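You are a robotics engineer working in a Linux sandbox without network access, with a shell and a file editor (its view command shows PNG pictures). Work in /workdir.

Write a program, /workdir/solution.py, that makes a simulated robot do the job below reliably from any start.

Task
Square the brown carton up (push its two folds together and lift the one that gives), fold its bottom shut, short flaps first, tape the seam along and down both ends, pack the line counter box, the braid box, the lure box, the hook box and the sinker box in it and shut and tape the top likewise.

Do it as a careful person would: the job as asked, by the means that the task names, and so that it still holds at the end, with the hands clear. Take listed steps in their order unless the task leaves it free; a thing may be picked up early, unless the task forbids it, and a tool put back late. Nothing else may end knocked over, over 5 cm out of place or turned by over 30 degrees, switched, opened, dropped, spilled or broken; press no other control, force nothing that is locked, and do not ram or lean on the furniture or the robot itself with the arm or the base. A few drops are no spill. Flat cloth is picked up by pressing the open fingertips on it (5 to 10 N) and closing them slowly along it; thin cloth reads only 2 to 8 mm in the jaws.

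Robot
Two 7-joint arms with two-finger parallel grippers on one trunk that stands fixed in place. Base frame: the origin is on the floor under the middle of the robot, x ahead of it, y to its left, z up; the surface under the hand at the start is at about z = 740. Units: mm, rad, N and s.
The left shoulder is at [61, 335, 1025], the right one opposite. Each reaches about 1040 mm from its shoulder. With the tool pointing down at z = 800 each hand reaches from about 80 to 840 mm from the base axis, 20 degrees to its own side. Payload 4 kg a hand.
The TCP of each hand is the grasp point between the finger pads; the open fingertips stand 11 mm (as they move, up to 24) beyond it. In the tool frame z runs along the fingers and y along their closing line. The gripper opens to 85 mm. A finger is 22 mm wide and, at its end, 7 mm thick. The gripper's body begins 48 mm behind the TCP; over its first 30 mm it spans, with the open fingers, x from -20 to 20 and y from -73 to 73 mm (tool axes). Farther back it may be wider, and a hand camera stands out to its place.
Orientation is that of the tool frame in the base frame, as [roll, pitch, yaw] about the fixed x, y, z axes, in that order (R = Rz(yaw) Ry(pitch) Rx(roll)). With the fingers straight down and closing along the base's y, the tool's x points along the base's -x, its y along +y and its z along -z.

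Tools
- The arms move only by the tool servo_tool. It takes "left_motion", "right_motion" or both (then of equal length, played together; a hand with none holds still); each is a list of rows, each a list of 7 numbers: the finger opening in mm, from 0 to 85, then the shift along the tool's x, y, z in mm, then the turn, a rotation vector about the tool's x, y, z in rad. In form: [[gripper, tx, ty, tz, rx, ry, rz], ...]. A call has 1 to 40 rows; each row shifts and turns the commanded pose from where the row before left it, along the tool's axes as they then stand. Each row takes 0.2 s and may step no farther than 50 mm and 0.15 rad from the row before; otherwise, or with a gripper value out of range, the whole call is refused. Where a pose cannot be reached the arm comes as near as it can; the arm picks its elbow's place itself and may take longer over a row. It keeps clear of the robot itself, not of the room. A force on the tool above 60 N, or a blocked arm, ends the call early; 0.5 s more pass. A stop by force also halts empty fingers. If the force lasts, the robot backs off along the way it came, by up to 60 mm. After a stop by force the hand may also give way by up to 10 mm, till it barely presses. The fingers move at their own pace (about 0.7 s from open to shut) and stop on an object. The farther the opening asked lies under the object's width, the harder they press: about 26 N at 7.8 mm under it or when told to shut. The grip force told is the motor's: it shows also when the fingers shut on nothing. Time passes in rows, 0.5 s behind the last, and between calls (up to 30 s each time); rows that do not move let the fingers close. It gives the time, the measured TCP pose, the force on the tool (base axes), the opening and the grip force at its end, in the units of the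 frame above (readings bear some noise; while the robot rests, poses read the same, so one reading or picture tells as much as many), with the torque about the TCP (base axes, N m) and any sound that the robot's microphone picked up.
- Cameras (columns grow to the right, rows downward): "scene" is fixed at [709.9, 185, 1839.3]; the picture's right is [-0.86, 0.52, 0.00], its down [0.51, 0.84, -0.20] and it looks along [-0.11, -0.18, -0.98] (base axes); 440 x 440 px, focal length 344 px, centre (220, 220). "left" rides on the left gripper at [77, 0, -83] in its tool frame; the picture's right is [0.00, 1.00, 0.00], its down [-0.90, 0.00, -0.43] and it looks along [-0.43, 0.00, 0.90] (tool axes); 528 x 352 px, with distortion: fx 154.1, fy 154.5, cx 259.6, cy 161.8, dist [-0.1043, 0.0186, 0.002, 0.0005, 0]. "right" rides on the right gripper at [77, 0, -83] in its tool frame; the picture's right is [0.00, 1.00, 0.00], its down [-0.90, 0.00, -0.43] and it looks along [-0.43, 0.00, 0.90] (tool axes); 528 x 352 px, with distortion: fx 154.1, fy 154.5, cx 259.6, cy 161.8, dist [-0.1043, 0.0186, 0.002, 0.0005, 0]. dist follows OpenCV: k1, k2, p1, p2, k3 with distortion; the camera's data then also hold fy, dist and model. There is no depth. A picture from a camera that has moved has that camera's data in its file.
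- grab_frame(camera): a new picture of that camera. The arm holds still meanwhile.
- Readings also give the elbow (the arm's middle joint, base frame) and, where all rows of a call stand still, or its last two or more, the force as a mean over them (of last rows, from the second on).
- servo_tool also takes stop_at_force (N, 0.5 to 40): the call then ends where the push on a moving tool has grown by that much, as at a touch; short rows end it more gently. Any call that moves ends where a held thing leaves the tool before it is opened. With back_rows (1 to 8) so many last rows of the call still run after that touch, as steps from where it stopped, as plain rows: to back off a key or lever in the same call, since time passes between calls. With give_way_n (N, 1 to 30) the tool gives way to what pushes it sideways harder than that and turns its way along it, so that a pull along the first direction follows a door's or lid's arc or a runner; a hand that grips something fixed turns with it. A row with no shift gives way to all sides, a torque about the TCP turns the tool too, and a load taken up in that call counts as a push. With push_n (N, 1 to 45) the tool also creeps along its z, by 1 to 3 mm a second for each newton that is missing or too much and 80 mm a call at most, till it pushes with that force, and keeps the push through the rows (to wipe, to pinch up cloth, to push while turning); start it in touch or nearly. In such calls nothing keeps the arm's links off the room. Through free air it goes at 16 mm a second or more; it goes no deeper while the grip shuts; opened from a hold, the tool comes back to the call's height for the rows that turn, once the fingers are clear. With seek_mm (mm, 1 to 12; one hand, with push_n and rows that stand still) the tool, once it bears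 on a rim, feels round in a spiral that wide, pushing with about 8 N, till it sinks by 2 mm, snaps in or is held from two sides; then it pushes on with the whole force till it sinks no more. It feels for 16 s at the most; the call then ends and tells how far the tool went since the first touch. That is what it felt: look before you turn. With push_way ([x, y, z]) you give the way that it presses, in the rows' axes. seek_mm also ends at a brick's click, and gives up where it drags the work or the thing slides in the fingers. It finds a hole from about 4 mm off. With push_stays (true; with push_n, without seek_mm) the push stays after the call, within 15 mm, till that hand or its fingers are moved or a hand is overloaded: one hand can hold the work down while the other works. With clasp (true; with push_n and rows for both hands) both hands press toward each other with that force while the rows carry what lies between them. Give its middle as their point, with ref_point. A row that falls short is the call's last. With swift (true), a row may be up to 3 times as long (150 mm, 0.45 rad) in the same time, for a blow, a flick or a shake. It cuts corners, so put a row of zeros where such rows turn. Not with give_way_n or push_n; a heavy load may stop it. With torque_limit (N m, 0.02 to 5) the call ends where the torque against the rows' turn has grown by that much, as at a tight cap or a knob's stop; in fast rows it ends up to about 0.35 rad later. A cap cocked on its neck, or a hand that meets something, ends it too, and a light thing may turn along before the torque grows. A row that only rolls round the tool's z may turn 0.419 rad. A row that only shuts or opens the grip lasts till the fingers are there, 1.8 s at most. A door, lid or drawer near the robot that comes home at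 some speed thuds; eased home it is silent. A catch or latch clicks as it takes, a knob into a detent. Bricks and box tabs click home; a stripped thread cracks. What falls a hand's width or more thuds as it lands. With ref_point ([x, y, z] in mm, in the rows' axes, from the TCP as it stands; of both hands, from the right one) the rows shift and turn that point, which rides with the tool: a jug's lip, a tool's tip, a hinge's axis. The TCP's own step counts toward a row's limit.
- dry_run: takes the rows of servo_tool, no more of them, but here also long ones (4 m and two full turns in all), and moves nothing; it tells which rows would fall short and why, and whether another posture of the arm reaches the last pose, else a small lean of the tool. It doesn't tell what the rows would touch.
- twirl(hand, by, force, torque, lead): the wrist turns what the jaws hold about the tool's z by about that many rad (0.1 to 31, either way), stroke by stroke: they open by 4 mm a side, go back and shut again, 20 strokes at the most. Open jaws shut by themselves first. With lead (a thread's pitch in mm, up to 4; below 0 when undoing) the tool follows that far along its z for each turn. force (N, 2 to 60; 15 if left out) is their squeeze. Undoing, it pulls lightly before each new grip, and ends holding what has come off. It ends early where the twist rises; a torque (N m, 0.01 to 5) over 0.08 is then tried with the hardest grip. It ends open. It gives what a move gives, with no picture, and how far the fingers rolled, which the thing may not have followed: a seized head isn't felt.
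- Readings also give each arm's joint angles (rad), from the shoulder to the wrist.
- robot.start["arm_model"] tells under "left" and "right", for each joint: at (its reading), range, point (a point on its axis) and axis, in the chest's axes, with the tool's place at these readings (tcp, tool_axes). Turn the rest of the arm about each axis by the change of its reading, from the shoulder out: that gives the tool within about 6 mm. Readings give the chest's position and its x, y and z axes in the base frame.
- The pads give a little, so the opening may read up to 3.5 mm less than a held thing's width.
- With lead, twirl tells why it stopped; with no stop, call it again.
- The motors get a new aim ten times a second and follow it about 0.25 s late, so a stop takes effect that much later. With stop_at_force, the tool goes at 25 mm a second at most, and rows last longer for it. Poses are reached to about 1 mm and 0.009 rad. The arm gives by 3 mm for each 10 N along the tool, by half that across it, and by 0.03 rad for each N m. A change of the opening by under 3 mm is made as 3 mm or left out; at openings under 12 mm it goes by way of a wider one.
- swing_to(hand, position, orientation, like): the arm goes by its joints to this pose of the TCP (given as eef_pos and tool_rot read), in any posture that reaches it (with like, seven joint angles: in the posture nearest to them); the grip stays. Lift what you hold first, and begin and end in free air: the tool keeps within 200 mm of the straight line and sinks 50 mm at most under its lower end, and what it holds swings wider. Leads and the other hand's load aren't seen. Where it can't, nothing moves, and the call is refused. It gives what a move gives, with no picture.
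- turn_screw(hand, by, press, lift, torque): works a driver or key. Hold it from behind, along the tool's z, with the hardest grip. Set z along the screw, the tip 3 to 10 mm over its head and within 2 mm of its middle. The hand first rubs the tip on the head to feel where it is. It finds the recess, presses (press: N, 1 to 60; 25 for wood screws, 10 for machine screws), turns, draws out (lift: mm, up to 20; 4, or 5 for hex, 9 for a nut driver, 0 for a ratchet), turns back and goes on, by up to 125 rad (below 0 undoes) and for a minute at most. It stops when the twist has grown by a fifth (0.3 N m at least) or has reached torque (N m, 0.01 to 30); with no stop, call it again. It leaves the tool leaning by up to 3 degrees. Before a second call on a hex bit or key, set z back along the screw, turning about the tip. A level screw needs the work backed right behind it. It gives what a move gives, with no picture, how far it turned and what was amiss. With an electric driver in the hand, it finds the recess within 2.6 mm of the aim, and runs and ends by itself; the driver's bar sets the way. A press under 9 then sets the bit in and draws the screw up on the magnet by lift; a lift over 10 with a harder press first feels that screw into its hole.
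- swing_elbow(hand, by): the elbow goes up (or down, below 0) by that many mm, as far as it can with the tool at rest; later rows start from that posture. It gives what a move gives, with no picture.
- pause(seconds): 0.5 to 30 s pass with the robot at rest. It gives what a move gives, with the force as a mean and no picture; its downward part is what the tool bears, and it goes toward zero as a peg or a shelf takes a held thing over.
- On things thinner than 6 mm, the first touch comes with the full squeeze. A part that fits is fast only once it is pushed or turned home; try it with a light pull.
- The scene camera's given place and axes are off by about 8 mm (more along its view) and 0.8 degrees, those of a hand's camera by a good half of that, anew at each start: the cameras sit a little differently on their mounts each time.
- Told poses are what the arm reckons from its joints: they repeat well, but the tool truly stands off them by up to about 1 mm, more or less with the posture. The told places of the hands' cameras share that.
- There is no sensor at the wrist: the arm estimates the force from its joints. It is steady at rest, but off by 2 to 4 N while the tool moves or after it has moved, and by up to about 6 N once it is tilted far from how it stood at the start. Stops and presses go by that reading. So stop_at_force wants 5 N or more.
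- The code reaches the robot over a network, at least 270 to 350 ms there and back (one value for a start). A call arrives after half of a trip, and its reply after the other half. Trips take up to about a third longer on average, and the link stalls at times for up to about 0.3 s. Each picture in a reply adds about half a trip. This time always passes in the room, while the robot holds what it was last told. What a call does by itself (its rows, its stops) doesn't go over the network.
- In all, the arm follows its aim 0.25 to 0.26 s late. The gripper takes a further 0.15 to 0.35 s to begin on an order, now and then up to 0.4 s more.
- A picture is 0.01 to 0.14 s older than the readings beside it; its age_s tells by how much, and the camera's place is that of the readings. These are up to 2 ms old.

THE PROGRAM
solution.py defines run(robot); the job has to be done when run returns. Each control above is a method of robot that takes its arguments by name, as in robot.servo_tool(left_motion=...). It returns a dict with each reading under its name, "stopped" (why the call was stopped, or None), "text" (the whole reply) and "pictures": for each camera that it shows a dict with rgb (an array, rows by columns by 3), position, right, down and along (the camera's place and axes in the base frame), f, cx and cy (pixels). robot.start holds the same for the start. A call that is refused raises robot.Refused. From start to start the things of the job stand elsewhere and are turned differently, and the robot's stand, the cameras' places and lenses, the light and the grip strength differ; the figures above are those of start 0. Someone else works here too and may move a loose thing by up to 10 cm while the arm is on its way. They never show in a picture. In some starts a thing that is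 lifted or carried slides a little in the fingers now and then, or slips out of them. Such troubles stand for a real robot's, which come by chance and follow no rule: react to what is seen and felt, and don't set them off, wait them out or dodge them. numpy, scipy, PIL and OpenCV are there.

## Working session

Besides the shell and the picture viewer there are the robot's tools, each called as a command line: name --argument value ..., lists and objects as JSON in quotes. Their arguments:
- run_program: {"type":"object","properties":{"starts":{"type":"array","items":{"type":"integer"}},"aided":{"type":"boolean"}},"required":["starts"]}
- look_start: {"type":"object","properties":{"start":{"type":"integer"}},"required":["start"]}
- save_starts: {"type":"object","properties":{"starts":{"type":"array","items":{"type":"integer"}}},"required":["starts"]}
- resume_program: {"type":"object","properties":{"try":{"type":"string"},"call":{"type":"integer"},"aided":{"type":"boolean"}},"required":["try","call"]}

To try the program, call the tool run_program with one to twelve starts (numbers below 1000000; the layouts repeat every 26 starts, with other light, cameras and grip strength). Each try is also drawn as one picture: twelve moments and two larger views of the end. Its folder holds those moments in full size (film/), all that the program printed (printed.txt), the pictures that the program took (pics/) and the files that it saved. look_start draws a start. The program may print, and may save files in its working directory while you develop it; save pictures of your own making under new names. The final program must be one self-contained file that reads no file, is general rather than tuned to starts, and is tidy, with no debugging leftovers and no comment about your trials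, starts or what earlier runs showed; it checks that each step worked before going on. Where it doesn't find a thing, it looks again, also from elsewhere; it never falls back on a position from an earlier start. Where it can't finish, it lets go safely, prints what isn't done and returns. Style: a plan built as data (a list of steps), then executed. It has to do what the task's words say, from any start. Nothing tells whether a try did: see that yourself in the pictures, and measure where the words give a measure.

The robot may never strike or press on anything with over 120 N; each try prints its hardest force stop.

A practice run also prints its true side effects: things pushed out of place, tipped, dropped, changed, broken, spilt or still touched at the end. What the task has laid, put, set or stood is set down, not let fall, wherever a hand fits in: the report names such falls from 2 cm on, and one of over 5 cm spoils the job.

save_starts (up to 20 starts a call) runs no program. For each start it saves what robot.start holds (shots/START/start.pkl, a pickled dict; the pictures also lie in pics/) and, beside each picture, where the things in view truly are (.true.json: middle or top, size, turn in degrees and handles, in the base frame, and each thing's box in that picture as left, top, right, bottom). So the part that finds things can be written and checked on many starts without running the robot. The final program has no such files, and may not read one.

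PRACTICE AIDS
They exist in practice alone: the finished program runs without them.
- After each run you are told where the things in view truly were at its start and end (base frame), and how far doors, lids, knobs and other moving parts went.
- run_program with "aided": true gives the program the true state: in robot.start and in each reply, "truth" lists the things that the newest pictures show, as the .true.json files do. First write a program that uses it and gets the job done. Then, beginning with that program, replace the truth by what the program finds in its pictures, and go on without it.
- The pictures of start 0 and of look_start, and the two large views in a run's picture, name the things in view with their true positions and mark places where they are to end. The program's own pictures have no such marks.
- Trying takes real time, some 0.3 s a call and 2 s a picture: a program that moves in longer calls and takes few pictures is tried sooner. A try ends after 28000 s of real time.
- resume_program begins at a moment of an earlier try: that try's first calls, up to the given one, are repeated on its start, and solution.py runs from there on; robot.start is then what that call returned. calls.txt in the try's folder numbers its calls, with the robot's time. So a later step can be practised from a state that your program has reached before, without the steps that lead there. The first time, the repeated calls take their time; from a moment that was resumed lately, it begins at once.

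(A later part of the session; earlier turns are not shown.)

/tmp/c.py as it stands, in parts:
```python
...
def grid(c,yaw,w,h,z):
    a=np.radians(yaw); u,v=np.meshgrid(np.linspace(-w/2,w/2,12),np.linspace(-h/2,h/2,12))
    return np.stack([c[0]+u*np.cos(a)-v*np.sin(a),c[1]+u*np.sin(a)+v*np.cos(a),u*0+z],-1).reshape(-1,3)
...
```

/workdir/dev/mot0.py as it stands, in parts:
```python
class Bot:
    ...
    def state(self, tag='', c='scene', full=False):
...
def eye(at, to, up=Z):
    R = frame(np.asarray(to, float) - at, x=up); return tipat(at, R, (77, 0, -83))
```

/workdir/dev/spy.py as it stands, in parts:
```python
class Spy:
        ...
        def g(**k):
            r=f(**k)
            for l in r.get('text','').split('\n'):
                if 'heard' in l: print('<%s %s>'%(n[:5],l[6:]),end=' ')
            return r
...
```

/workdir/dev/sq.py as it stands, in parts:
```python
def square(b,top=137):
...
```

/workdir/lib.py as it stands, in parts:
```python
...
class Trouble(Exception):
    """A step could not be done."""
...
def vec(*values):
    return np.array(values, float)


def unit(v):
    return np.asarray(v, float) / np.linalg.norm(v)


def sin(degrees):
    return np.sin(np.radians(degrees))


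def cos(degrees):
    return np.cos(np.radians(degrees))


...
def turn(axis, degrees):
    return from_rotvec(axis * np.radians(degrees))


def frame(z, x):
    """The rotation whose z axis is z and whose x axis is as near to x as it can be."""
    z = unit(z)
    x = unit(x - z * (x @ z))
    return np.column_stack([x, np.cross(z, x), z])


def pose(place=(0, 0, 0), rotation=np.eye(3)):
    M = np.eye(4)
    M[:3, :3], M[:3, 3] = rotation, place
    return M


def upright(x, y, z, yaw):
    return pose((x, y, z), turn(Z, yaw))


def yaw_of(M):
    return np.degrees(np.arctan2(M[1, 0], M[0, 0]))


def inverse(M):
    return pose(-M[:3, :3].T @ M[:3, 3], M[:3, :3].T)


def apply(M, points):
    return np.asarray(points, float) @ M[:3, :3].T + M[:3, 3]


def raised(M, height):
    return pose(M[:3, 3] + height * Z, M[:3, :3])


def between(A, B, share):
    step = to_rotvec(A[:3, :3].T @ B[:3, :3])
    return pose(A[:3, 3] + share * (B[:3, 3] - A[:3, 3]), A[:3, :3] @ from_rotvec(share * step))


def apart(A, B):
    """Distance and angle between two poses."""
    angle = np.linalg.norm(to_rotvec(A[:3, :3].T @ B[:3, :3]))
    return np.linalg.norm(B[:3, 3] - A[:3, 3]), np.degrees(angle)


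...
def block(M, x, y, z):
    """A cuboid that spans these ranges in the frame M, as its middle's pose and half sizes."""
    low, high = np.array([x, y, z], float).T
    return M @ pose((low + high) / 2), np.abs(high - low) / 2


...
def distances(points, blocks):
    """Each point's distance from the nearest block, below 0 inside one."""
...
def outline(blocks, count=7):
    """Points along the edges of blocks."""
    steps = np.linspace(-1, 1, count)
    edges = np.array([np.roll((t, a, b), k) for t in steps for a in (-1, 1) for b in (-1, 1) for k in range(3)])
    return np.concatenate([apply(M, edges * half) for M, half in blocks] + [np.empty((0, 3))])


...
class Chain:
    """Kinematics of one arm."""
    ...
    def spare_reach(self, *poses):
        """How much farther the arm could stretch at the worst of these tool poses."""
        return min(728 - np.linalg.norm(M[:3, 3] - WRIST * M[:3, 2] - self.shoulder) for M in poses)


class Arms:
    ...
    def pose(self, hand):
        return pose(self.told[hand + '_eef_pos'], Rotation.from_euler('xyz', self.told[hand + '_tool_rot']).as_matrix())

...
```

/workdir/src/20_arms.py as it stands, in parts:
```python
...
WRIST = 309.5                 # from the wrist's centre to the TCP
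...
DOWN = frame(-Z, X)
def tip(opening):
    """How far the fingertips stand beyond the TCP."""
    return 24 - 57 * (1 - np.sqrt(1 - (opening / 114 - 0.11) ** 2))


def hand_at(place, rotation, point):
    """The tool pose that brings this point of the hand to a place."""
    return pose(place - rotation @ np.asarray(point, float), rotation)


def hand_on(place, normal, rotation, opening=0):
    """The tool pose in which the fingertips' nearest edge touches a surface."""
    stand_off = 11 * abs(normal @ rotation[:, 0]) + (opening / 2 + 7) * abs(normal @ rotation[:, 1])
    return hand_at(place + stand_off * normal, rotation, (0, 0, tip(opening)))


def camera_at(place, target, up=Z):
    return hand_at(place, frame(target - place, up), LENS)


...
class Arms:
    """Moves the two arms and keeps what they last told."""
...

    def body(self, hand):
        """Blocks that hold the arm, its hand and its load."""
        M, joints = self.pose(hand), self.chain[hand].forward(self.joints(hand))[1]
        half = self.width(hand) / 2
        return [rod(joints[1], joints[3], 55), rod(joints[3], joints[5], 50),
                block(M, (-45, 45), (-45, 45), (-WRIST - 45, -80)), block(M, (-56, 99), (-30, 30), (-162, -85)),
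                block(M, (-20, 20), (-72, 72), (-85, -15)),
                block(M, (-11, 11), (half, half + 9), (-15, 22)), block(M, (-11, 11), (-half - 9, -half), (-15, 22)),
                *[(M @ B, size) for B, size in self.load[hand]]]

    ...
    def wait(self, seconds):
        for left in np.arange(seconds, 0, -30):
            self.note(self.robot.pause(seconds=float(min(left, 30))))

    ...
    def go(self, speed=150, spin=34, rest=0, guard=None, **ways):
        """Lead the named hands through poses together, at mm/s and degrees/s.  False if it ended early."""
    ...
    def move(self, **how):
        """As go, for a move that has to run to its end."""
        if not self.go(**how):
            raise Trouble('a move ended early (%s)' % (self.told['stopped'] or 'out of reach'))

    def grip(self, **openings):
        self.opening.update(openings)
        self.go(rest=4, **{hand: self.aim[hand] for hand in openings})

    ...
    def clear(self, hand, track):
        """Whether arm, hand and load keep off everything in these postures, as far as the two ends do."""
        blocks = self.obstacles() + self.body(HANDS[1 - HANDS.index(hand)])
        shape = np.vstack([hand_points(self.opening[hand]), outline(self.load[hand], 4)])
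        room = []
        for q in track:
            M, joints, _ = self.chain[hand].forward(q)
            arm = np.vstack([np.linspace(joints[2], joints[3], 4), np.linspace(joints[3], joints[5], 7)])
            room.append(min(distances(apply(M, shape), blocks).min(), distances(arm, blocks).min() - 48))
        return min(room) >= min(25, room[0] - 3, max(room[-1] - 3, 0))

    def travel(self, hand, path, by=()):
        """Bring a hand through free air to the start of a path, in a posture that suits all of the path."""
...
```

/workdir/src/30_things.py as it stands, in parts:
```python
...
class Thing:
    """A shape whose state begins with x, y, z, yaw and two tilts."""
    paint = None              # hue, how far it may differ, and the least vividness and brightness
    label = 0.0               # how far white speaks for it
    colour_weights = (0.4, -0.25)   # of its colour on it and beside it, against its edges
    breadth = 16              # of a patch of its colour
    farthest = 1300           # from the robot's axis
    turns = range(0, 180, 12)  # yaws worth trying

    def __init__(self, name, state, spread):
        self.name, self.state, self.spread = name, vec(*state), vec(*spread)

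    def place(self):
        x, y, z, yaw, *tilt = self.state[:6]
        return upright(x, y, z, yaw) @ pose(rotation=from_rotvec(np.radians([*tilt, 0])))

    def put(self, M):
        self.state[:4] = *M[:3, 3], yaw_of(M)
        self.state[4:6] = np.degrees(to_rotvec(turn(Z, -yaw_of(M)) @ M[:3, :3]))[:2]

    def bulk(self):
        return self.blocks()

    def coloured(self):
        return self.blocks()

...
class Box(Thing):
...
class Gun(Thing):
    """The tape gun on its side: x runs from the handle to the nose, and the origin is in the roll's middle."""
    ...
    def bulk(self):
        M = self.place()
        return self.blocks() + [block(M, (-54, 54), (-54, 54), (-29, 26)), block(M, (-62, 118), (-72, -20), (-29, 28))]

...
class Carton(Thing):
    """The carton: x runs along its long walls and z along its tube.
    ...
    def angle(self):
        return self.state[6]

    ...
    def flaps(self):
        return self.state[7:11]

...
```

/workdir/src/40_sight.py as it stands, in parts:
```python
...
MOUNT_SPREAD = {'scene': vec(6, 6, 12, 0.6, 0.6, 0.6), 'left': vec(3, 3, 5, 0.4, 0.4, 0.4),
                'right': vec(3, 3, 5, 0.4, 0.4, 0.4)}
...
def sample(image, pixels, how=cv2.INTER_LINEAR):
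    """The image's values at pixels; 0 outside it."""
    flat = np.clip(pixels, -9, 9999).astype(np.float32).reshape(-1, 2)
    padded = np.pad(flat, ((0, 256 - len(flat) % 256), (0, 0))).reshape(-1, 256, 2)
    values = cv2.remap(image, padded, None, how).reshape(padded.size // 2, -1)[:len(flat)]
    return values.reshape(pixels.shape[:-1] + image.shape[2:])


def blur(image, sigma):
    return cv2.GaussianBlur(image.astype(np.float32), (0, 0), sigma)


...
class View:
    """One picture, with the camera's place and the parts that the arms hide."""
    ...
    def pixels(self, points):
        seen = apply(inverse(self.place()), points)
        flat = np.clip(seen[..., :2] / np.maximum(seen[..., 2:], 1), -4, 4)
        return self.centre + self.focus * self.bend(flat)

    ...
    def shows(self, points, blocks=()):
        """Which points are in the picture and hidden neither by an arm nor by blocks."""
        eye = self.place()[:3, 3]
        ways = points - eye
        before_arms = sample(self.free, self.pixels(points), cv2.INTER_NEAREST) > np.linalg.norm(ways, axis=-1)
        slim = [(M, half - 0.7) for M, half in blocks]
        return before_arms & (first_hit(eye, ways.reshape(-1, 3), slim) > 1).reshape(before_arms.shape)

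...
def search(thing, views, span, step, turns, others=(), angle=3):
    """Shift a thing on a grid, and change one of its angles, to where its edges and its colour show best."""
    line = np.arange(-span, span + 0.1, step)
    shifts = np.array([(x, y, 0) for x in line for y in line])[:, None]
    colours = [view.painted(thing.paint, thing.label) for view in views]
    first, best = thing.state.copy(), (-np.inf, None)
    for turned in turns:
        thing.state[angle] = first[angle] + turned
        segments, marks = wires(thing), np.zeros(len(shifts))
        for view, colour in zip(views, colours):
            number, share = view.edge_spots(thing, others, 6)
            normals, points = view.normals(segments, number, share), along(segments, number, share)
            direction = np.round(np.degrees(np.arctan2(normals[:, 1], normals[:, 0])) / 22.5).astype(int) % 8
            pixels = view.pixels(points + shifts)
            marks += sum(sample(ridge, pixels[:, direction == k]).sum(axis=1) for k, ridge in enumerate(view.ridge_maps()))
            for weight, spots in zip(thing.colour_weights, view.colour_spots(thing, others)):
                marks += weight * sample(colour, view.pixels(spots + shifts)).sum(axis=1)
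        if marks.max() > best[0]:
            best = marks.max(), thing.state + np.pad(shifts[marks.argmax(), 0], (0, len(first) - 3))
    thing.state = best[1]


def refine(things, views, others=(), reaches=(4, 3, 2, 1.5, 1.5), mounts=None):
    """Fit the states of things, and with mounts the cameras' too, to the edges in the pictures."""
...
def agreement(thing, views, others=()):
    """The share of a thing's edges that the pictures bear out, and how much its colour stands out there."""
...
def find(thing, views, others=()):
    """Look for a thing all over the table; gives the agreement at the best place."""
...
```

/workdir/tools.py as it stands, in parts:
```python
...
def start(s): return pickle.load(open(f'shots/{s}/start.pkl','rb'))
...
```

```bash
cd /workdir; cat > /tmp/p.py <<'E'
import sys,pickle; sys.path.insert(0,'/workdir')
from lib import *
import tools
L=pickle.load(open('layouts.pkl','rb'))
for s in range(26):
    ch=Chain(tools.start(s),'left'); g=pickle.load(open(f'/tmp/gun{s}.pkl','rb'))
    if s==20: g=(*(np.array(L[s]['gun'][:2])+125*vec(cos(L[s]['gun'][2]),sin(L[s]['gun'][2]))),L[s]['gun'][2])
    L[s]['hub']=tuple(g)
    G=upright(g[0],g[1],769,g[2]); out=[]
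    for phi,p in ((50,(-94,-30,3)),(58,(-98,-30,10))):
        H=pose(p,frame(vec(sin(phi),0,-cos(phi)),Z))
        out.append([next((d for d in range(0,300,2) if ch.spare_reach(G@pose(rotation=turn(Z,r))@pose((-d,0,0))@H)>3),None) for r in (0,10,20)])
    P=pose((-178,-30,4),frame(vec(cos(20),0,-sin(20)),Z))
    m=next(m for m in range(0,60,2) if ch.spare_reach(G@pose((-178,-30,0))@pose(rotation=turn(Z,m))@pose((178,30,0))@P)>3)
    print(s,np.round(g).astype(int),out,m,'spot',L[s]['spot'],ch.shoulder.round())
pickle.dump(L,open('layouts.pkl','wb'))
E
python /tmp/p.py
```

```text
0 [1054   90  301] [[200, 50, 0], [180, 24, 0]] 8 spot (630, 140, 92) [  61.  335. 1025.]
1 [1047   66  323] [[0, 0, 0], [0, 0, 0]] 0 spot (610, 100, 85) [  58.  335. 1025.]
2 [1042   52  297] [[262, 60, 2], [252, 34, 0]] 10 spot (650, 60, 85) [  60.  335. 1025.]
3 [1023  150  309] [[16, 0, 0], [0, 0, 0]] 0 spot (510, 130, 85) [  61.  335. 1024.]
4 [971 160 312] [[0, 0, 0], [0, 0, 0]] 0 spot (610, 130, 85) [  57.  334. 1025.]
5 [1013  115  307] [[8, 0, 0], [0, 0, 0]] 0 spot (600, 150, 85) [  65.  333. 1025.]
6 [1040  185  304] [[178, 22, 0], [160, 0, 0]] 6 spot (570, 210, 78) [  56.  334. 1025.]
7 [1036   93  312] [[18, 0, 0], [0, 0, 0]] 0 spot (630, 70, 85) [  59.  335. 1025.]
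8 [991  64 311] [[0, 0, 0], [0, 0, 0]] 0 spot (600, 130, 85) [  64.  326. 1025.]
9 [995 139 309] [[0, 0, 0], [0, 0, 0]] 0 spot (590, 190, 78) [  59.  335. 1025.]
10 [1039  159  312] [[22, 0, 0], [0, 0, 0]] 0 spot (620, 140, 78) [  63.  335. 1025.]
11 [1165   15  320] [[146, 108, 98], [120, 82, 70]] 8 spot (690, 40, 78) [  59.  335. 1025.]
12 [1031  121  314] [[0, 0, 0], [0, 0, 0]] 0 spot (640, 70, 85) [  58.  335. 1025.]
13 [1092  -20  309] [[130, 70, 44], [104, 44, 18]] 2 spot (650, 90, 78) [  57.  335. 1025.]
14 [1027  111  312] [[0, 0, 0], [0, 0, 0]] 0 spot (620, 110, 85) [  64.  334. 1025.]
15 [1046   91  312] [[30, 0, 0], [6, 0, 0]] 0 spot (630, 70, 85) [  60.  335. 1025.]
16 [1119  -34  308] [[186, 110, 78], [162, 84, 50]] 12 spot (650, 60, 85) [  58.  335. 1025.]
17 [1039  111  298] [[None, 54, 0], [None, 30, 0]] 10 spot (670, 70, 85) [  59.  336. 1025.]
18 [1053  141  307] [[90, 8, 0], [66, 0, 0]] 0 spot (630, 120, 85) [  61.  335. 1025.]
19 [1040   92  311] [[28, 0, 0], [2, 0, 0]] 0 spot (640, 50, 85) [  59.  335. 1025.]
20 [974  43 -43] [[0, 0, 0], [0, 0, 0]] 0 spot (600, 90, 85) [  58.  335. 1025.]
21 [1126   47  304] [[None, 138, 80], [296, 112, 54]] 20 spot (680, 70, 78) [  59.  335. 1025.]
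22 [939 274 309] [[0, 0, 0], [0, 0, 0]] 0 spot (640, 80, 85) [  62.  335. 1025.]
23 [970 123 299] [[8, 0, 0], [0, 0, 0]] 0 spot (600, 150, 85) [  63.  334. 1025.]
24 [1099  -32  321] [[70, 50, 50], [44, 24, 24]] 0 spot (670, 60, 78) [  60.  335. 1025.]
25 [1113  111  303] [[None, 120, 54], [None, 96, 28]] 18 spot (620, 180, 78) [  63.  334. 1025.]
```

```bash
cd /workdir; for r in 018 019 020 022 028 029; do echo "== $r"; grep -v '^ *$' runs/${r}_start4/printed.txt | cut -c1-135 | sed 's/  */ /g' | head -24; done; tail -3 runs/029_start4/calls.txt; head -5 runs/029_start4/calls.txt
```

```text
== 018
start c [602. 113. 866.] ex [0.08 1. 0. ] ey [-0. -0. 1.] al 88.3 
30 l F [ 4. -2. 2.] r F [-7. -0. -1.] c [602. 113. 866.] ex [0.08 1. 0. ] ey [ 0. -0. 1.] al 89.0 lb=29 rb=28 
60 l F [ 1. -1. 5.] r F [-6. 0. 3.] c [601. 113. 866.] ex [0.08 1. 0. ] ey [ 0. -0. 1.] al 89.0 lb=59 rb=59 
90 l F [1. 0. 6.] r F [-4. 1. 2.] c [602. 113. 866.] ex [0.08 1. 0. ] ey [ 0. -0. 1.] al 89.0 lb=88 rb=87 
120 l F [ 1. -1. 6.] r F [-2. -1. 4.] c [602. 113. 866.] ex [0.08 1. 0. ] ey [ 0. -0. 1.] al 89.0 lb=118 rb=117 
135 l F [-1. -1. 5.] r F [-1. -0. 3.] c [601. 113. 866.] ex [0.08 1. 0. ] ey [ 0. -0. 1.] al 89.0 lb=132 rb=132 
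held l F [-1. -1. 4.] r F [-1. -0. 2.] free c [601. 113. 866.] ex [0.08 1. 0. ] ey [ 0. -0. 1.] al 88.9 lb=80 rb=80 
== 019
start c [602. 114. 866.] ex [ 0.09 1. -0. ] ey [ 0. -0. 1.] al 88.9 lb=80 rb=80 
free l F [-0.1 -1.2 1.9] r F [-1.9 0.9 -0.4] 30 l F [ 1.8 -21.8 1.6] r F [-6.1 22.6 1.9] c [602. 120. 868.] ex [0.08 1. 0. ] 
 t 269.7 stopped in row 8 (right hand): the arm was blocked (hand on something l: p [664. 133. 991.] e [29. 0.6 15.5] F [ 6.1 -0.8 
60 l F [-0.3 -6.1 4.2] r F [-3.4 5.6 1.9] c [600. 124. 866.] ex [-0. 1. 0.] ey [ 0. -0. 1.] al 89.9 bb=24 bt=2 fb=25 lb=84 rb=83
85 l F [-2.3 -4. 7.1] r F [-1.3 1.9 4. ] c [598. 118. 866.] ex [-0.11 0.99 0. ] ey [ 0. -0. 1.] al 92.4 bb=82 fb=82 lb=90 rb=9
90 l F [-1.6 -2.5 7.5] r F [0.8 2.1 3.2] c [598. 118. 866.] ex [-0.11 0.99 0. ] ey [ 0. -0. 1.] al 92.4 bb=87 fb=87 lb=90 rb=90 
94 l F [-1.7 -3. 9. ] r F [-0.2 3.7 4.9] c [598. 118. 866.] ex [-0.11 0.99 0. ] ey [ 0. -0. 1.] al 92.4 bb=90 fb=90 lb=90 rb=9
98 l F [-1.5 -3.1 14. ] r F [-2.9 2.6 8.8] c [599. 118. 866.] ex [-0.11 0.99 0. ] ey [-0. -0. 1.] al 92.4 bb=90 fb=90 lb=90 rb=9
held l F [-1.5 -1.6 8.5] r F [-0.8 3.2 3.3] held l F [-1.5 -1.7 8.5] r F [-0.8 2.9 3.3] rel c [598. 119. 866.] ex [-0.12 0.99 0
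held l F [-1.5 -3. 8.3] r F [-1.5 0.8 4.6] held l F [-1.5 -2.9 8.3] r F [-1.5 0.9 4.6] rel c [598. 118. 866.] ex [-0.12 0.99 0
held l F [-3. -3.3 9.9] r F [-2.6 3.2 5.5] held l F [-2.7 -3. 10. ] r F [-2.5 3. 5.5] rel c [598. 117. 866.] ex [-0.12 0.99 0
== 020
start c [598. 117. 866.] ex [-0.12 0.99 -0. ] ey [-0. 0. 1.] al 89.7 bb=53 fb=53 lb=87 rb=87 
 t 483.9 ['left row 4 (row 4: joint 4, 6 at its end (1 is at the shoulder); short by 7.0 mm and 0.0 rad)'] l: p [ 687. 216. 1121.] e 
bar t 498.1 r: p [599. 157. 941.] e [ 2.1 -0.4 6.1] F [ 3.2 -1.9 6.7] g 0.0 
bar c [593. 117. 866.] ex [-0.12 0.99 0. ] ey [-0. -0. 1.] al 89.7 bb=86 fb=79 lb=89 rb=89 
shut t 516.8 l: p [887. 212. 768.] e [-0.5 0.3 0.4] F [ 2.1 -0.7 3.3] g 22.4 
lift t 522.0 l: p [ 767. 361. 1098.] e [-0.7 -0.2 0.2] F [ 1. -0.4 -0.6] g 22.4 
REFUSED it found no way there; nothing moved
ready t 529.9 l: p [ 621. -65. 1058.] e [-0.5 -0.8 0.6] F [ 1.7 0.5 -1.7] g 22.4 
== 022
bar [-163. -5. -5.] F [ 0. -1. -0.] R [-3. -2. 13.] 
bar c [592. 116. 866.] ex [-0.13 0.99 0. ] ey [ 0. -0. 1.] al 89.7 bb=90 fb=84 lb=90 rb=90 
(-135, -5, 88) [-135. -1. -6.] F [-1. -1. -1.] R [-2. -1. 13.] 
(-115, -5, 88) [-125. 2. -5.] F [-4. -1. -3.] R [-1. -1. 14.] 
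(-115, 50, 88) [-124. 1. 51.] F [-5. -1. -2.] R [-1. -1. 14.] ['heard: rip, rip']
(-118, 62, 88) [-118. 0. 61.] F [-1. -1. -1.] R [-1. -1. 14.] 
(-112, 68, 88) [-116. 0. 68.] F [-2. -1. -1.] R [-1. -1. 14.] 
(-102, 66, 88) [-110. 0. 67.] F [-4. -1. 2.] R [-1. -1. 14.] 
(-95, 60, 88) [-108. -1. 65.] F [-5. -1. 5.] R [-1. -1. 14.] ['heard: rip']
(-70, 60, 88) [-70. -2. 66.] F [-1. -1. 4.] R [ 1. 0. 10.] ['heard: rip']
 c [588. 124. 866.] ex [-0.11 0.99 0. ] ey [ 0. -0. 1.] al 87.4 bb=90 fb=90 lb=90 rb=90 
off [-69. -2. 65.] F [ 1. -2. 5.] R [-0. -1. -1.] 
 c [589. 125. 866.] ex [-0.11 0.99 0. ] ey [ 0. -0. 1.] al 87.4 bb=90 fb=90 lb=90 rb=90 
(0, 60, 65) [-2. -2. 66.] F [-1. -1. 5.] R [ 1. -0. -0.] ['heard: rip, rip']
(80, 60, 40) [77. -2. 66.] F [-1. -1. 8.] R [-0. -1. -0.] ['heard: rip, rip']
 c [591. 125. 866.] ex [-0.11 0.99 0. ] ey [ 0. -0. 1.] al 87.4 bb=90 fb=90 lb=90 rb=90 
hold [70. -1. 66.] F [-1. -2. 8.] R [-5. 4. 16.] 
 c [594. 125. 866.] ex [-0.11 0.99 -0. ] ey [-0. 0. 1.] al 87.4 bb=90 fb=90 lb=90 rb=90 
(110, 60, 38) [108. -0. 66.] F [-1. -0. 6.] R [-4. 2. 16.] ['heard: rip']
(119, 59, 36) [122. 0. 58.] F [ 2. -1. 3.] R [-4. 2. 16.] 
(123, 54, 35) [127. 1. 51.] F [ 2. 0. -1.] R [-4. 3. 16.] 
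(121, 45, 35) [125. 1. 43.] F [ 2. -1. -1.] R [-4. 3. 16.] 
(119, 30, 35) [124. -0. 27.] F [ 2. -1. -1.] R [-4. 2. 16.] 
(119, 0, 35) [124. 1. -2.] F [ 1. 1. -1.] R [-4. 3. 16.] 
== 028
bar c [594. 125. 866.] ex [-0.11 0.99 -0. ] ey [-0. 0. 1.] al 87.4 bb=90 bt=3 fb=90 lb=90 rb=90 
<servo rip> (110, 60, 35) [108. 0. 65.] F [-1. -1. 10.]
(119, 59, 33) [125. 3. 51.] F [ 2. -1. -2.]
(123, 54, 31) [125. 3. 48.] F [-2. -1. -1.]
(121, 45, 30) [125. 3. 39.] F [ 2. -0. 0.]
<servo rip> (113, 42, 30) [123. 2. 34.] F [ 5. -1. -1.]
(113, 30, 30) [123. 1. 22.] F [ 4. 0. -0.]
<servo rip> (113, 15, 30) [123. 1. 6.] F [ 7. -2. 1.]
(113, 0, 30) [123. 1. -8.] F [ 3. -2. 0.]
(115, 0, 40) [122. 3. -7.] F [ 4. -1. -1.]
<servo snap> (115, 0, 47) [122. 3. -7.] F [ 2. -3. -3.]
(140, 0, 56) [143. 4. -4.] F [ 1. -2. -2.]
(190, 20, 56) [192. 3. 17.] F [ 0. -0. -3.]
 c [592. 124. 866.] ex [-0.11 0.99 0. ] ey [0. 0. 1.] al 87.4 bb=90 fb=90 lb=90 rb=90 
== 029
down t 614.5 l: p [888. 212. 768.] e [0.3 0.7 0.5] F [ 0. -1.1 -1.2] g 22.1 
 c [592. 125. 866.] ex [-0.11 0.99 0. ] ey [-0. -0. 1.] al 87.4 bb=90 bt=2 fb=90 lb=90 rb=90 
clasp l F [5. 2. 2.] r F [-10. -3. 1.] up l F [5. 3. 1.] r F [-10. -2. -2.] 90 l F [4. 0. 5.] r F [-8. -2. -3.] 180 l F [ 4. -2. 
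187 686.0 s servo_tool
188 689.8 s servo_tool
189 690.1 s grab_frame
1 0.2 s grab_frame
2 2.4 s servo_tool
3 12.6 s swing_to
4 20.4 s swing_to
5 22.2 s servo_tool
```

```bash
cd /workdir; python - <<'E'
p='src/30_things.py'; s=open(p).read()
s=s.replace('''    """A shape whose state begins with x, y, z, yaw and two tilts."""''','''    """A shape whose state begins with x, y, z, yaw and two tilts, all taken from its anchor."""''')
s=s.replace('''vec(*state), vec(*spread)
''','''vec(*state), vec(*spread)
        self.anchor = np.eye(4)
''')
s=s.replace("return upright(x, y, z, yaw) @ pose(rotation","return self.anchor @ upright(x, y, z, yaw) @ pose(rotation")
a=s.index("    def put(self, M):"); b=s.index("    def bulk(self):")
s=s[:a]+'''    def put(self, M):
        """Take it to stand level at this pose."""
        self.anchor, self.state[:6] = np.eye(4), (*M[:3, 3], yaw_of(M), 0, 0)

    def hold(self, M):
        """Take it to be held at this pose."""
        self.anchor, self.state[:6] = M, 0

'''+s[b:]
open(p,'w').write(s)
p='src/40_sight.py'; s=open(p).read()
s=s.replace("    shifts = np.array([(x, y, 0) for x in line for y in line])[:, None]\n","    grid = np.array([(x, y, 0) for x in line for y in line])\n    shifts = (grid @ thing.anchor[:3, :3].T)[:, None]\n")
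s=s.replace("np.pad(shifts[marks.argmax(), 0],","np.pad(grid[marks.argmax()],")
s+='''

def border(view, near, side, lengths, distances_off):
    """Where the wood of the table ends on one side of a place: a frame whose y points off the wood."""
    red, _, blue = np.log(blur(view.rgb, 0.6) + 8).transpose(2, 0, 1)
    warmth, best = np.minimum(red - blue, 0.45), (-1, None)
    off, lengthwise = np.arange(distances_off[0] - 20, distances_off[1] + 20, 2.0), np.arange(*lengths, 6.0)
    for yaw in range(35, 56):
        M = upright(*near, TABLE, yaw)
        points = apply(M, np.dstack([*np.meshgrid(lengthwise, side * off), np.zeros((len(off), len(lengthwise)))]))
        warm, shown = sample(warmth, view.pixels(points)), view.shows(points)
        drop = sum(np.clip(warm[10 - k:-10 - k] - warm[10 + k:k - 10], -0.2, 0.2) for k in (2, 4, 8))
        shown = shown[2:-18] & shown[18:-2]
        marks = (drop * shown).sum(axis=1) / (shown.sum(axis=1) + 5)
        if marks.max() > best[0]:
            best = marks.max(), M @ upright(0, side * off[10 + marks.argmax()], 0, 90 - 90 * side)
    return best[1]
'''
open(p,'w').write(s)
p='src/20_arms.py'; s=open(p).read()
s=s.replace('''    def body(self, hand):
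        """Blocks that hold the arm, its hand and its load."""''','''    def body(self, hand):
        """Blocks that hold the arm and its hand."""''')
s=s.replace('''block(M, (-11, 11), (-half - 9, -half), (-15, 22)),
                *[(M @ B, size) for B, size in self.load[hand]]]''','''block(M, (-11, 11), (-half - 9, -half), (-15, 22))]''')
s=s.replace('''        blocks = self.obstacles() + self.body(HANDS[1 - HANDS.index(hand)])
''','''        other = HANDS[1 - HANDS.index(hand)]
        blocks = self.obstacles() + self.body(other) + [(self.pose(other) @ M, half) for M, half in self.load[other]]
''')
open(p,'w').write(s)
E
cat > src/50_job.py <<'E'


# ---------------------------------------------------------------- what is known while the job goes on

BOXES = {'line counter box': ((85, 52, 40), (27, 7, 0.8, 150)),
         'braid box': ((75, 52, 36), (120, 45, 0.25, 70)),
         'lure box': ((110, 38, 28), (217, 25, 0.4, 110)),
         'hook box': ((66, 38, 24), (4, 11, 0.5, 175)),
         'sinker box': ((60, 44, 28), (54, 10, 0.6, 150))}
SIDE = {'left': 1, 'right': -1}
ON_LEGS, ON_BOTTOM = TABLE + 126, TABLE + 52      # height of the carton's middle
TRIES = 3


class Job:
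    def __init__(self, robot):
        self.robot = robot
        self.mounts = {camera: np.zeros(6) for camera in MOUNT_SPREAD}
        self.carton, self.gun = Carton(), Gun()
        self.boxes = {name: Box(name, *looks) for name, looks in BOXES.items()}
        self.packed, self.held = [], {}
        self.edge = self.leaflet = self.gun_home = None
        self.arms = Arms(robot, self.obstacles)

    def things(self, *but):
        """Blocks of the things that are in no hand."""
        return [part for thing in (self.carton, self.gun, *self.boxes.values())
                if thing not in but and thing not in self.held.values() for part in thing.bulk()]

    def obstacles(self):
        top = block(np.eye(4), (150, 1500), (-900, 900), (0, TABLE))
        if self.leaflet is None:
            return [(raised(top[0], 150), top[1])]
        return [top, block(self.leaflet @ pose(rotation=turn(X, 36)), (0, 700), (0, 300), (-200, 0))] + self.things()

    def take(self, *cameras):
        arms = self.arms.body('left') + self.arms.body('right')
        return [View(camera, self.robot.grab_frame(camera=camera)['pictures'][camera], self.mounts, arms)
                for camera in cameras or MOUNT_SPREAD]

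    def stand_by(self, target, nearer=0, hands=HANDS):
        """Hands to where their cameras look at a place from either side."""
        for hand in hands:
            away = vec(-130 - nearer, (300 - nearer) * SIDE[hand], 330)
            self.arms.travel(hand, [camera_at(target + away, target)])

    def sight_carton(self, views, unknown):
        """Fit the carton to pictures; unknown gives the range of each angle that may have changed much."""
        carton, others = self.carton, self.things(self.carton, *self.packed)
        carton.spread[4:] = [0, 0, 5 * (carton.angle > 5 or 6 in unknown)] + [0] * 8 if carton.lying else \
            [0.5, 0.5, 3] + [8] * 4 + [2 * (carton.state[11] < 45)] * 4
        first = carton.state.copy()
        for span, step, turns in ((18, 6, range(-6, 7, 3)), (120, 8, range(-32, 33, 4))):
            carton.state = first.copy()
            for _ in range(1 + bool(unknown)):
                search(carton, views, span, step, turns, others)
                for k, (low, high) in unknown.items():
                    search(carton, views, 12 * carton.lying, 6, np.arange(low, high + 1, 4) - carton.state[k], others, k)
                span, step, turns = 9, 3, range(-2, 3, 2)
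            refine([carton], views, others)
            if agreement(carton, views, others)[0] > 0.3:
                return True
        carton.state = first
        return False

    def see_carton(self, unknown=(), hands=()):
        """Look at the carton; the named hands are free to go and look.  Gives its middle, level."""
        for attempt in range(TRIES):
            self.stand_by(self.carton.middle()[:3, 3], 70 * attempt, hands)
            if self.sight_carton(self.take(), dict(unknown)):
                return upright(*self.carton.middle()[:3, 3], self.carton.state[3])
        raise Trouble('the carton is not to be seen')

    def sight(self, thing, views):
        """Fit a thing on the table to pictures: near its last place, else anywhere."""
        others, first = self.things(thing, *self.packed), thing.state.copy()
        search(thing, views, 12, 3, range(-6, 7, 3), others)
        refine([thing], views, others)
        edges, colour = agreement(thing, views, others)
        if edges < 0.5 or colour < 0.15:
            edges, colour = find(thing, views, others)
        if edges < 0.45 or colour < 0.15:
            thing.state = first
            return False
        return True

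    def see(self, thing, hands):
        """Look at a thing on the table, if need be from elsewhere too."""
        for attempt in range(TRIES + 1):
            if attempt:
                self.stand_by(thing.place()[:3, 3] * (0.8 if thing is self.gun else 1, 1, 1), 70 * (attempt - 1), hands)
            if self.sight(thing, self.take('scene', *hands)):
                return thing.place()
        raise Trouble('the %s is not to be seen' % thing.name)

    def pick(self, hand, thing):
        self.held[hand] = thing
        self.arms.load[hand] = [(inverse(self.arms.pose(hand)) @ M, half) for M, half in thing.bulk()]

    def let_go(self, hand, opening):
        self.held.pop(hand, None)
        self.arms.load[hand] = ()
        self.arms.grip(**{hand: opening})

    def least_lean(self, hand, make, leans, spare=8):
        """The first of these leans at which the poses made with it are all within reach."""
        room = [self.arms.chain[hand].spare_reach(*make(lean)) for lean in leans]
        return leans[int(np.argmax(np.minimum(room, spare)))]

    def best_spot(self, height, works, gun_fetched):
        """Where the carton best stands: on the table, off the other things, and in reach for the works.

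        Each work is a hand and the poses that it has to take, in the carton's frame.
        """
        loose = outline([part for box in self.boxes.values() if box not in self.packed for part in box.blocks()], 5)
        hand = self.gun.place() @ GUN_GRASP
        wrist = hand[:3, 3] - WRIST * hand[:3, 2]
        arm = np.vstack([np.linspace(hand[:3, 3], wrist, 8), np.linspace(wrist, self.arms.chain['left'].shoulder, 14)])
        places = np.array([(x, y, height) for x in range(440, 760, 10) for y in range(-60, 300, 10)], float)
        best = -np.inf, None
        for yaw in range(75, 111, 5):
            R = turn(Z, yaw)

            def outside(points, half):
                out = np.abs((points - places[:, None]) @ R) - half
                return (np.linalg.norm(np.maximum(out, 0), axis=2) + np.minimum(out.max(axis=2), 0)).min(axis=1)

            corners = places[:, None] + np.array([(114 * a, 79 * b, 0) for a in (1, -1) for b in (1, -1)]) @ R.T
            rooms = [-apply(inverse(self.edge), corners)[..., 1].max(axis=1) - 12,
                     -apply(inverse(self.leaflet), corners)[..., 1].max(axis=1) - 30,
                     outside(loose, (114, 79, 200)) - 40, outside(arm, (114, 79, gun_fetched)) - 55]
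            for hand, poses in works:
                wrists = places[:, None] + np.array([M[:3, 3] - WRIST * M[:3, 2] for M in poses]) @ R.T
                stretch = np.linalg.norm(wrists - self.arms.chain[hand].shoulder, axis=2)
                rooms.append(np.minimum(720 - stretch, stretch - 290).min(axis=1))
            marks = sum(np.minimum(room, 25) + 3 * np.minimum(room, 0) for room in rooms)
            marks -= abs(yaw - 90) / 4 + np.linalg.norm(places[:, :2] - (580, 100), axis=1) / 50
            if marks.max() > best[0]:
                best = marks.max(), pose(places[marks.argmax()], R)
        return best[1]


def look_round(job):
    """Find everything, and from several sides, which also tells how the cameras sit on their mounts."""
    carton, gun, arms = job.carton, job.gun, job.arms
    for attempt in range(TRIES):
        job.stand_by(vec(600, 60, TABLE + 40), 70 * attempt)
        views = job.take()
        find(carton, views[:1])
        refine([carton], views, reaches=(7, 5, 4, 3, 2), mounts=job.mounts)
        if agreement(carton, views)[0] > 0.4:
            break
    else:
        raise Trouble('the flat carton is not to be seen')
    middle, near = apply(carton.place(), [(0, 0, 0), (-230, -60, 0)])
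    sights = {'left': [(vec(640, 330, 1090), vec(1000, 120, TABLE), Z), (middle + (-40, 30, 330), middle, X),
                       (middle + (-100, 20, 280), middle - 30 * X, Y)],
              'right': [(near + (20, -30, 330), near, X), (near + (0, -60, 270), near + 40 * X, -Y)]}
    for hand in HANDS:
        back = arms.aim[hand]
        for place, target, up in sights[hand]:
            arms.travel(hand, [camera_at(place, target, up)])
            views += job.take(hand)
        arms.travel(hand, [back])
    refine([carton], views, reaches=(6, 4, 3, 2, 1.5), mounts=job.mounts)
    found = [carton]
    for thing in (gun, *job.boxes.values()):
        if find(thing, views, [part for other in found for part in other.bulk()])[0] > 0.4:
            found.append(thing)
    for _ in range(2):
        refine(found, views, mounts=job.mounts)
    job.edge = border(views[0], middle[:2], 1, (-200, 350), (90, 330))
    job.leaflet = border(views[0], middle[:2], -1, (-130, 130), (130, 480))
    for thing in (gun, *job.boxes.values()):
        if thing not in found:
            thing.state[:2] = (900, 100) if thing is gun else near[:2]
            job.see(thing, HANDS)
    job.leaflet = job.leaflet @ pose((apply(inverse(job.leaflet), gun.place()[:3, 3])[0] + 130, 0, 0))
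    job.gun_home = gun.place()
E
cat > src/60_square.py <<'E'


# ---------------------------------------------------------------- squaring the carton up
# The flat carton's frame has its origin on the table under the near fold, and x points to the far fold.

def flat_frame(carton):
    return carton.place() @ pose((-185, 0, -Carton.BOARD))


def near_finger(C, x, z):
    return C @ hand_at(vec(x, 0, z), DOWN, (11, 0, 20))


def far_finger(C, x, z, lean=0):
    return C @ hand_at(vec(x, 0, z), turn(Y, lean) @ DOWN, (-11, 0, 20))


def cage(C, angle, depth=0, back=0):
    """The open right hand astride the upper near corner of the lying carton, whose walls meet at this angle."""
    opening, lean = 55, 25
    R = frame(vec(sin(lean), 0, -cos(lean)), -Y)
    z = 8 + 150 * sin(angle) - opening * sin(lean) - depth
    if angle > 90 - lean:
        x = 150 - (4 + (z - 4) * cos(angle)) / sin(angle)
    else:
        x = 147 - 150 * cos(angle) + (4 + 150 * sin(angle) - z) * sin(lean) / cos(lean)
    return C @ hand_at(vec(x - back, 0, z), R, (0, -np.sign(R[0, 1]) * opening / 2, tip(opening)))


def room_to_square(job, C, others):
    """By how much the tightest of the needs of squaring is met, were the flat carton at C."""
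    taken = [block(C, (-26, 400), (-33, 33), (-50, 200)), block(C, (0, 370), (-127, 127), (-50, 200))]
    left, right = (job.arms.chain[hand] for hand in HANDS)
    return min(distances(others, taken).min() - 6,
               left.spare_reach(far_finger(C, 380, 3, -6), far_finger(C, 263, 6, 14), far_finger(C, 246, 6, 22)) - 6,
               right.spare_reach(cage(C, 135), near_finger(C, 0, 160)) - 6,
               -apply(inverse(job.edge) @ C, [(0, 51, 0), (390, 51, 0)])[:, 1].max() - 15,
               -apply(inverse(job.leaflet) @ C, [(0, -127, 0), (370, -127, 0)])[:, 1].max() - 10)


def slide_flat(job):
    """Slide the flat carton under two fingertips until both folds are free and in reach."""
    arms = job.arms
    shoves = sorted(itertools.product(range(-180, 91, 10), range(-100, 181, 10), range(-20, 46, 5)),
                    key=lambda shove: np.hypot(*shove[:2]) + 2.5 * abs(shove[2]))
    for _ in range(TRIES):
        C, others = flat_frame(job.carton), outline(job.things(job.carton), 9)
        if room_to_square(job, C, others) > -3:
            return
        best = -np.inf, C
        for x, y, turned in shoves:
            goal = C @ upright(185 + x, y, 0, turned) @ pose((-185, 0, 0))
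            room = room_to_square(job, goal, others)
            if room > best[0] + 0.5 and all(distances(others, [block(between(C, goal, share), (0, 370), (-127, 127),
                                                                     (-50, 200))]).min() > 0 for share in (0.25, 0.5, 0.75)):
                best = room, goal
            if best[0] > 4:
                break
        if best[0] < room_to_square(job, C, others) + 3:
            return
        stations = [between(C, best[1], share) for share in np.linspace(0, 1, 7)]
        ways = {}
        for hand, x in (('left', 280), ('right', 50)):
            toward = unit((arms.chain[hand].shoulder - apply(C, (x, 0, 0)))[:2] @ C[:2, :2])

            def press(lean):
                R = frame(-vec(*toward * sin(lean), cos(lean)), X)
                return [station @ hand_on(vec(x, 0, 5.5), Z, R) for station in stations]

            ways[hand] = press(job.least_lean(hand, press, (12, 20, 28, 36, 44), 15))
            arms.opening[hand] = 0
            arms.travel(hand, [raised(ways[hand][0], 70)] + ways[hand])
        job.see_carton()
        if apart(flat_frame(job.carton), C)[0] < 12:
            arms.move(**{hand: raised(way[0], 15) for hand, way in ways.items()})
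            arms.move(**{hand: way[0] for hand, way in ways.items()}, speed=20, rest=1)
            arms.go(**ways, speed=40, spin=10, rest=1)
            arms.move(**{hand: raised(arms.aim[hand], 80) for hand in HANDS})
            job.carton.put(best[1] @ pose((185, 0, Carton.BOARD)))
        job.see_carton(hands=HANDS)


def pop_open(job):
    """Push the two folds together and lift the near one, which gives."""
    arms, carton = job.arms, job.carton
    arms.opening.update(left=50, right=50)
    for _ in range(TRIES):
        C = flat_frame(carton)
        lean = job.least_lean('left', lambda lean: [far_finger(C, 380, 3, lean), far_finger(C, 380, 60, lean)], (0, -3, -6, -9), 5)
        arms.travel('left', [far_finger(C, 380, 60, lean), far_finger(C, 378, 3, lean), far_finger(C, 246, 6, 22)])
        arms.travel('right', [near_finger(C, -6, 90), near_finger(C, -6, 3), cage(C, 30, -60, 15), cage(C, 135)])
        job.see_carton()
        if max(apart(flat_frame(carton), C)) < 10:
            break
        slide_flat(job)
    C = flat_frame(carton)

    def squeeze(far, near, z, **how):
        arms.move(left=far_finger(C, far, z, lean), right=near_finger(C, near, z), **how)

    squeeze(378, -6, 45)
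    squeeze(378, -6, 3, speed=50)
    squeeze(366, 10, 3, speed=20)
    squeeze(366, 12, 23, speed=20)
    squeeze(354, 24, 23, speed=10, rest=2)
    job.see_carton({6: (2, 26)})
    if carton.angle > 7:
        angles = (25, 35, 45, 55, 65, 78, 60, 45, 35, 25)
        arms.move(left=[far_finger(C, 234 + 150 * cos(a), 6, max(lean, a - 62)) for a in angles],
                  right=[near_finger(C, 8, 150 * sin(a) - 8) for a in angles], speed=40, rest=2)
        arms.move(right=[near_finger(C, 0, 70), near_finger(C, 0, 160)], left=far_finger(C, 378, 6, lean))
        carton.state[6] = 26
    else:
        squeeze(366, 10, 3, speed=20)
        squeeze(378, -6, 3, speed=20)
        squeeze(378, -6, 60)


def overbend(job):
    """Push the walls well past the square and keep them there, so that they spring back to the square."""
    arms, carton = job.arms, job.carton
    C, first = flat_frame(carton), min(carton.angle, 88)
    lean = job.least_lean('left', lambda lean: [far_finger(C, 378, 6, lean)], (0, -3, -6, -9), 5)
    angles = np.linspace(first, 90, 8)
    drawn = 150 * (cos(first) - cos(angles))
    behind = [far_finger(C, 372 - shift, 6, max(lean, a - 68)) for a, shift in zip(angles, drawn)]
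    astride = [cage(C, a, -1, shift) for a, shift in zip(angles, drawn)]
    arms.opening.update(left=50, right=55)
    if apart(arms.aim['left'], behind[0])[0] > 30:
        arms.travel('left', [behind[0] @ pose((8, 0, -90))] + behind)
    arms.travel('right', [cage(C, first, -60, 15)] + astride + [cage(C, 135, 0, drawn[-1])])
    arms.move(left=behind[0] @ pose((4, 0, 0)), right=cage(C, first, -3, 10), speed=100)
    arms.move(left=behind, right=astride, speed=40, rest=1)
    arms.move(right=cage(C, 90, 6, drawn[-1]), speed=15, rest=1)
    C = C @ pose((1.5 - drawn[-1], 0, 0))
    arms.move(left=[far_finger(C, 390, 6, 20), far_finger(C, 470, 30, 0), far_finger(C, 500, 200, -20)])
    arms.move(right=[cage(C, *step) for step in ((95, 5), (100, 4), (110, 2), (120, 1), (137, 1))], speed=30)
    arms.wait(30)
    arms.move(right=[cage(C, a, -4) for a in (120, 110, 100, 90)] + [cage(C, 90, -10, 10), cage(C, 90, -80, 20)], speed=50)
    carton.put(C @ pose((185, 0, Carton.BOARD)))
    carton.state[6] = 88


def square_up(job):
    for _ in range(2 * TRIES):
        if job.carton.angle < 12:
            pop_open(job)
            job.see_carton({6: (2, 50)})
        else:
            overbend(job)
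            job.see_carton({6: (30, 98)}, HANDS)
        if job.carton.angle > 85:
            return
    raise Trouble('the carton does not stay square')


LEG_PINCH = pose((0, -77, 103), frame(vec(-sin(30), 0, -cos(30)), -X))


def stand_up(job):
    """Pinch the upper long flap of the bottom and stand the carton on its top flaps."""
    arms, carton = job.arms, job.carton
    W = job.best_spot(ON_LEGS + 2, [('left', [raised(LEG_PINCH, 20)]), *closing_works()], 60)
    for _ in range(TRIES):
        K = carton.middle()
        carried = [pose((*between(K, W, share)[:2, 3], height), between(K, W, share)[:3, :3]) @ LEG_PINCH
                   for share, height in ((0, 890), (0.25, 925), (0.5, 935), (0.75, 920), (1, 885))]
        pinch = K @ LEG_PINCH
        arms.opening['left'] = 50
        arms.travel('left', [pinch @ pose((0, 0, -100)), pinch, *carried, W @ LEG_PINCH])
        job.see_carton()
        if apart(carton.middle(), K)[0] > 10:
            continue
        arms.move(left=carton.middle() @ LEG_PINCH, rest=1)
        arms.grip(left=0)
        job.pick('left', carton)
        arms.move(left=carried, speed=80, spin=22, rest=1)
        arms.move(left=W @ LEG_PINCH, speed=30, rest=2)
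        job.let_go('left', 40)
        carton.lying = False
        carton.put(raised(W, -2))
        arms.move(left=W @ LEG_PINCH @ pose((0, 0, -60)))
        job.see_carton(hands=HANDS)
        return
    raise Trouble('the carton does not keep still')
E
```

```text
(no output)
```

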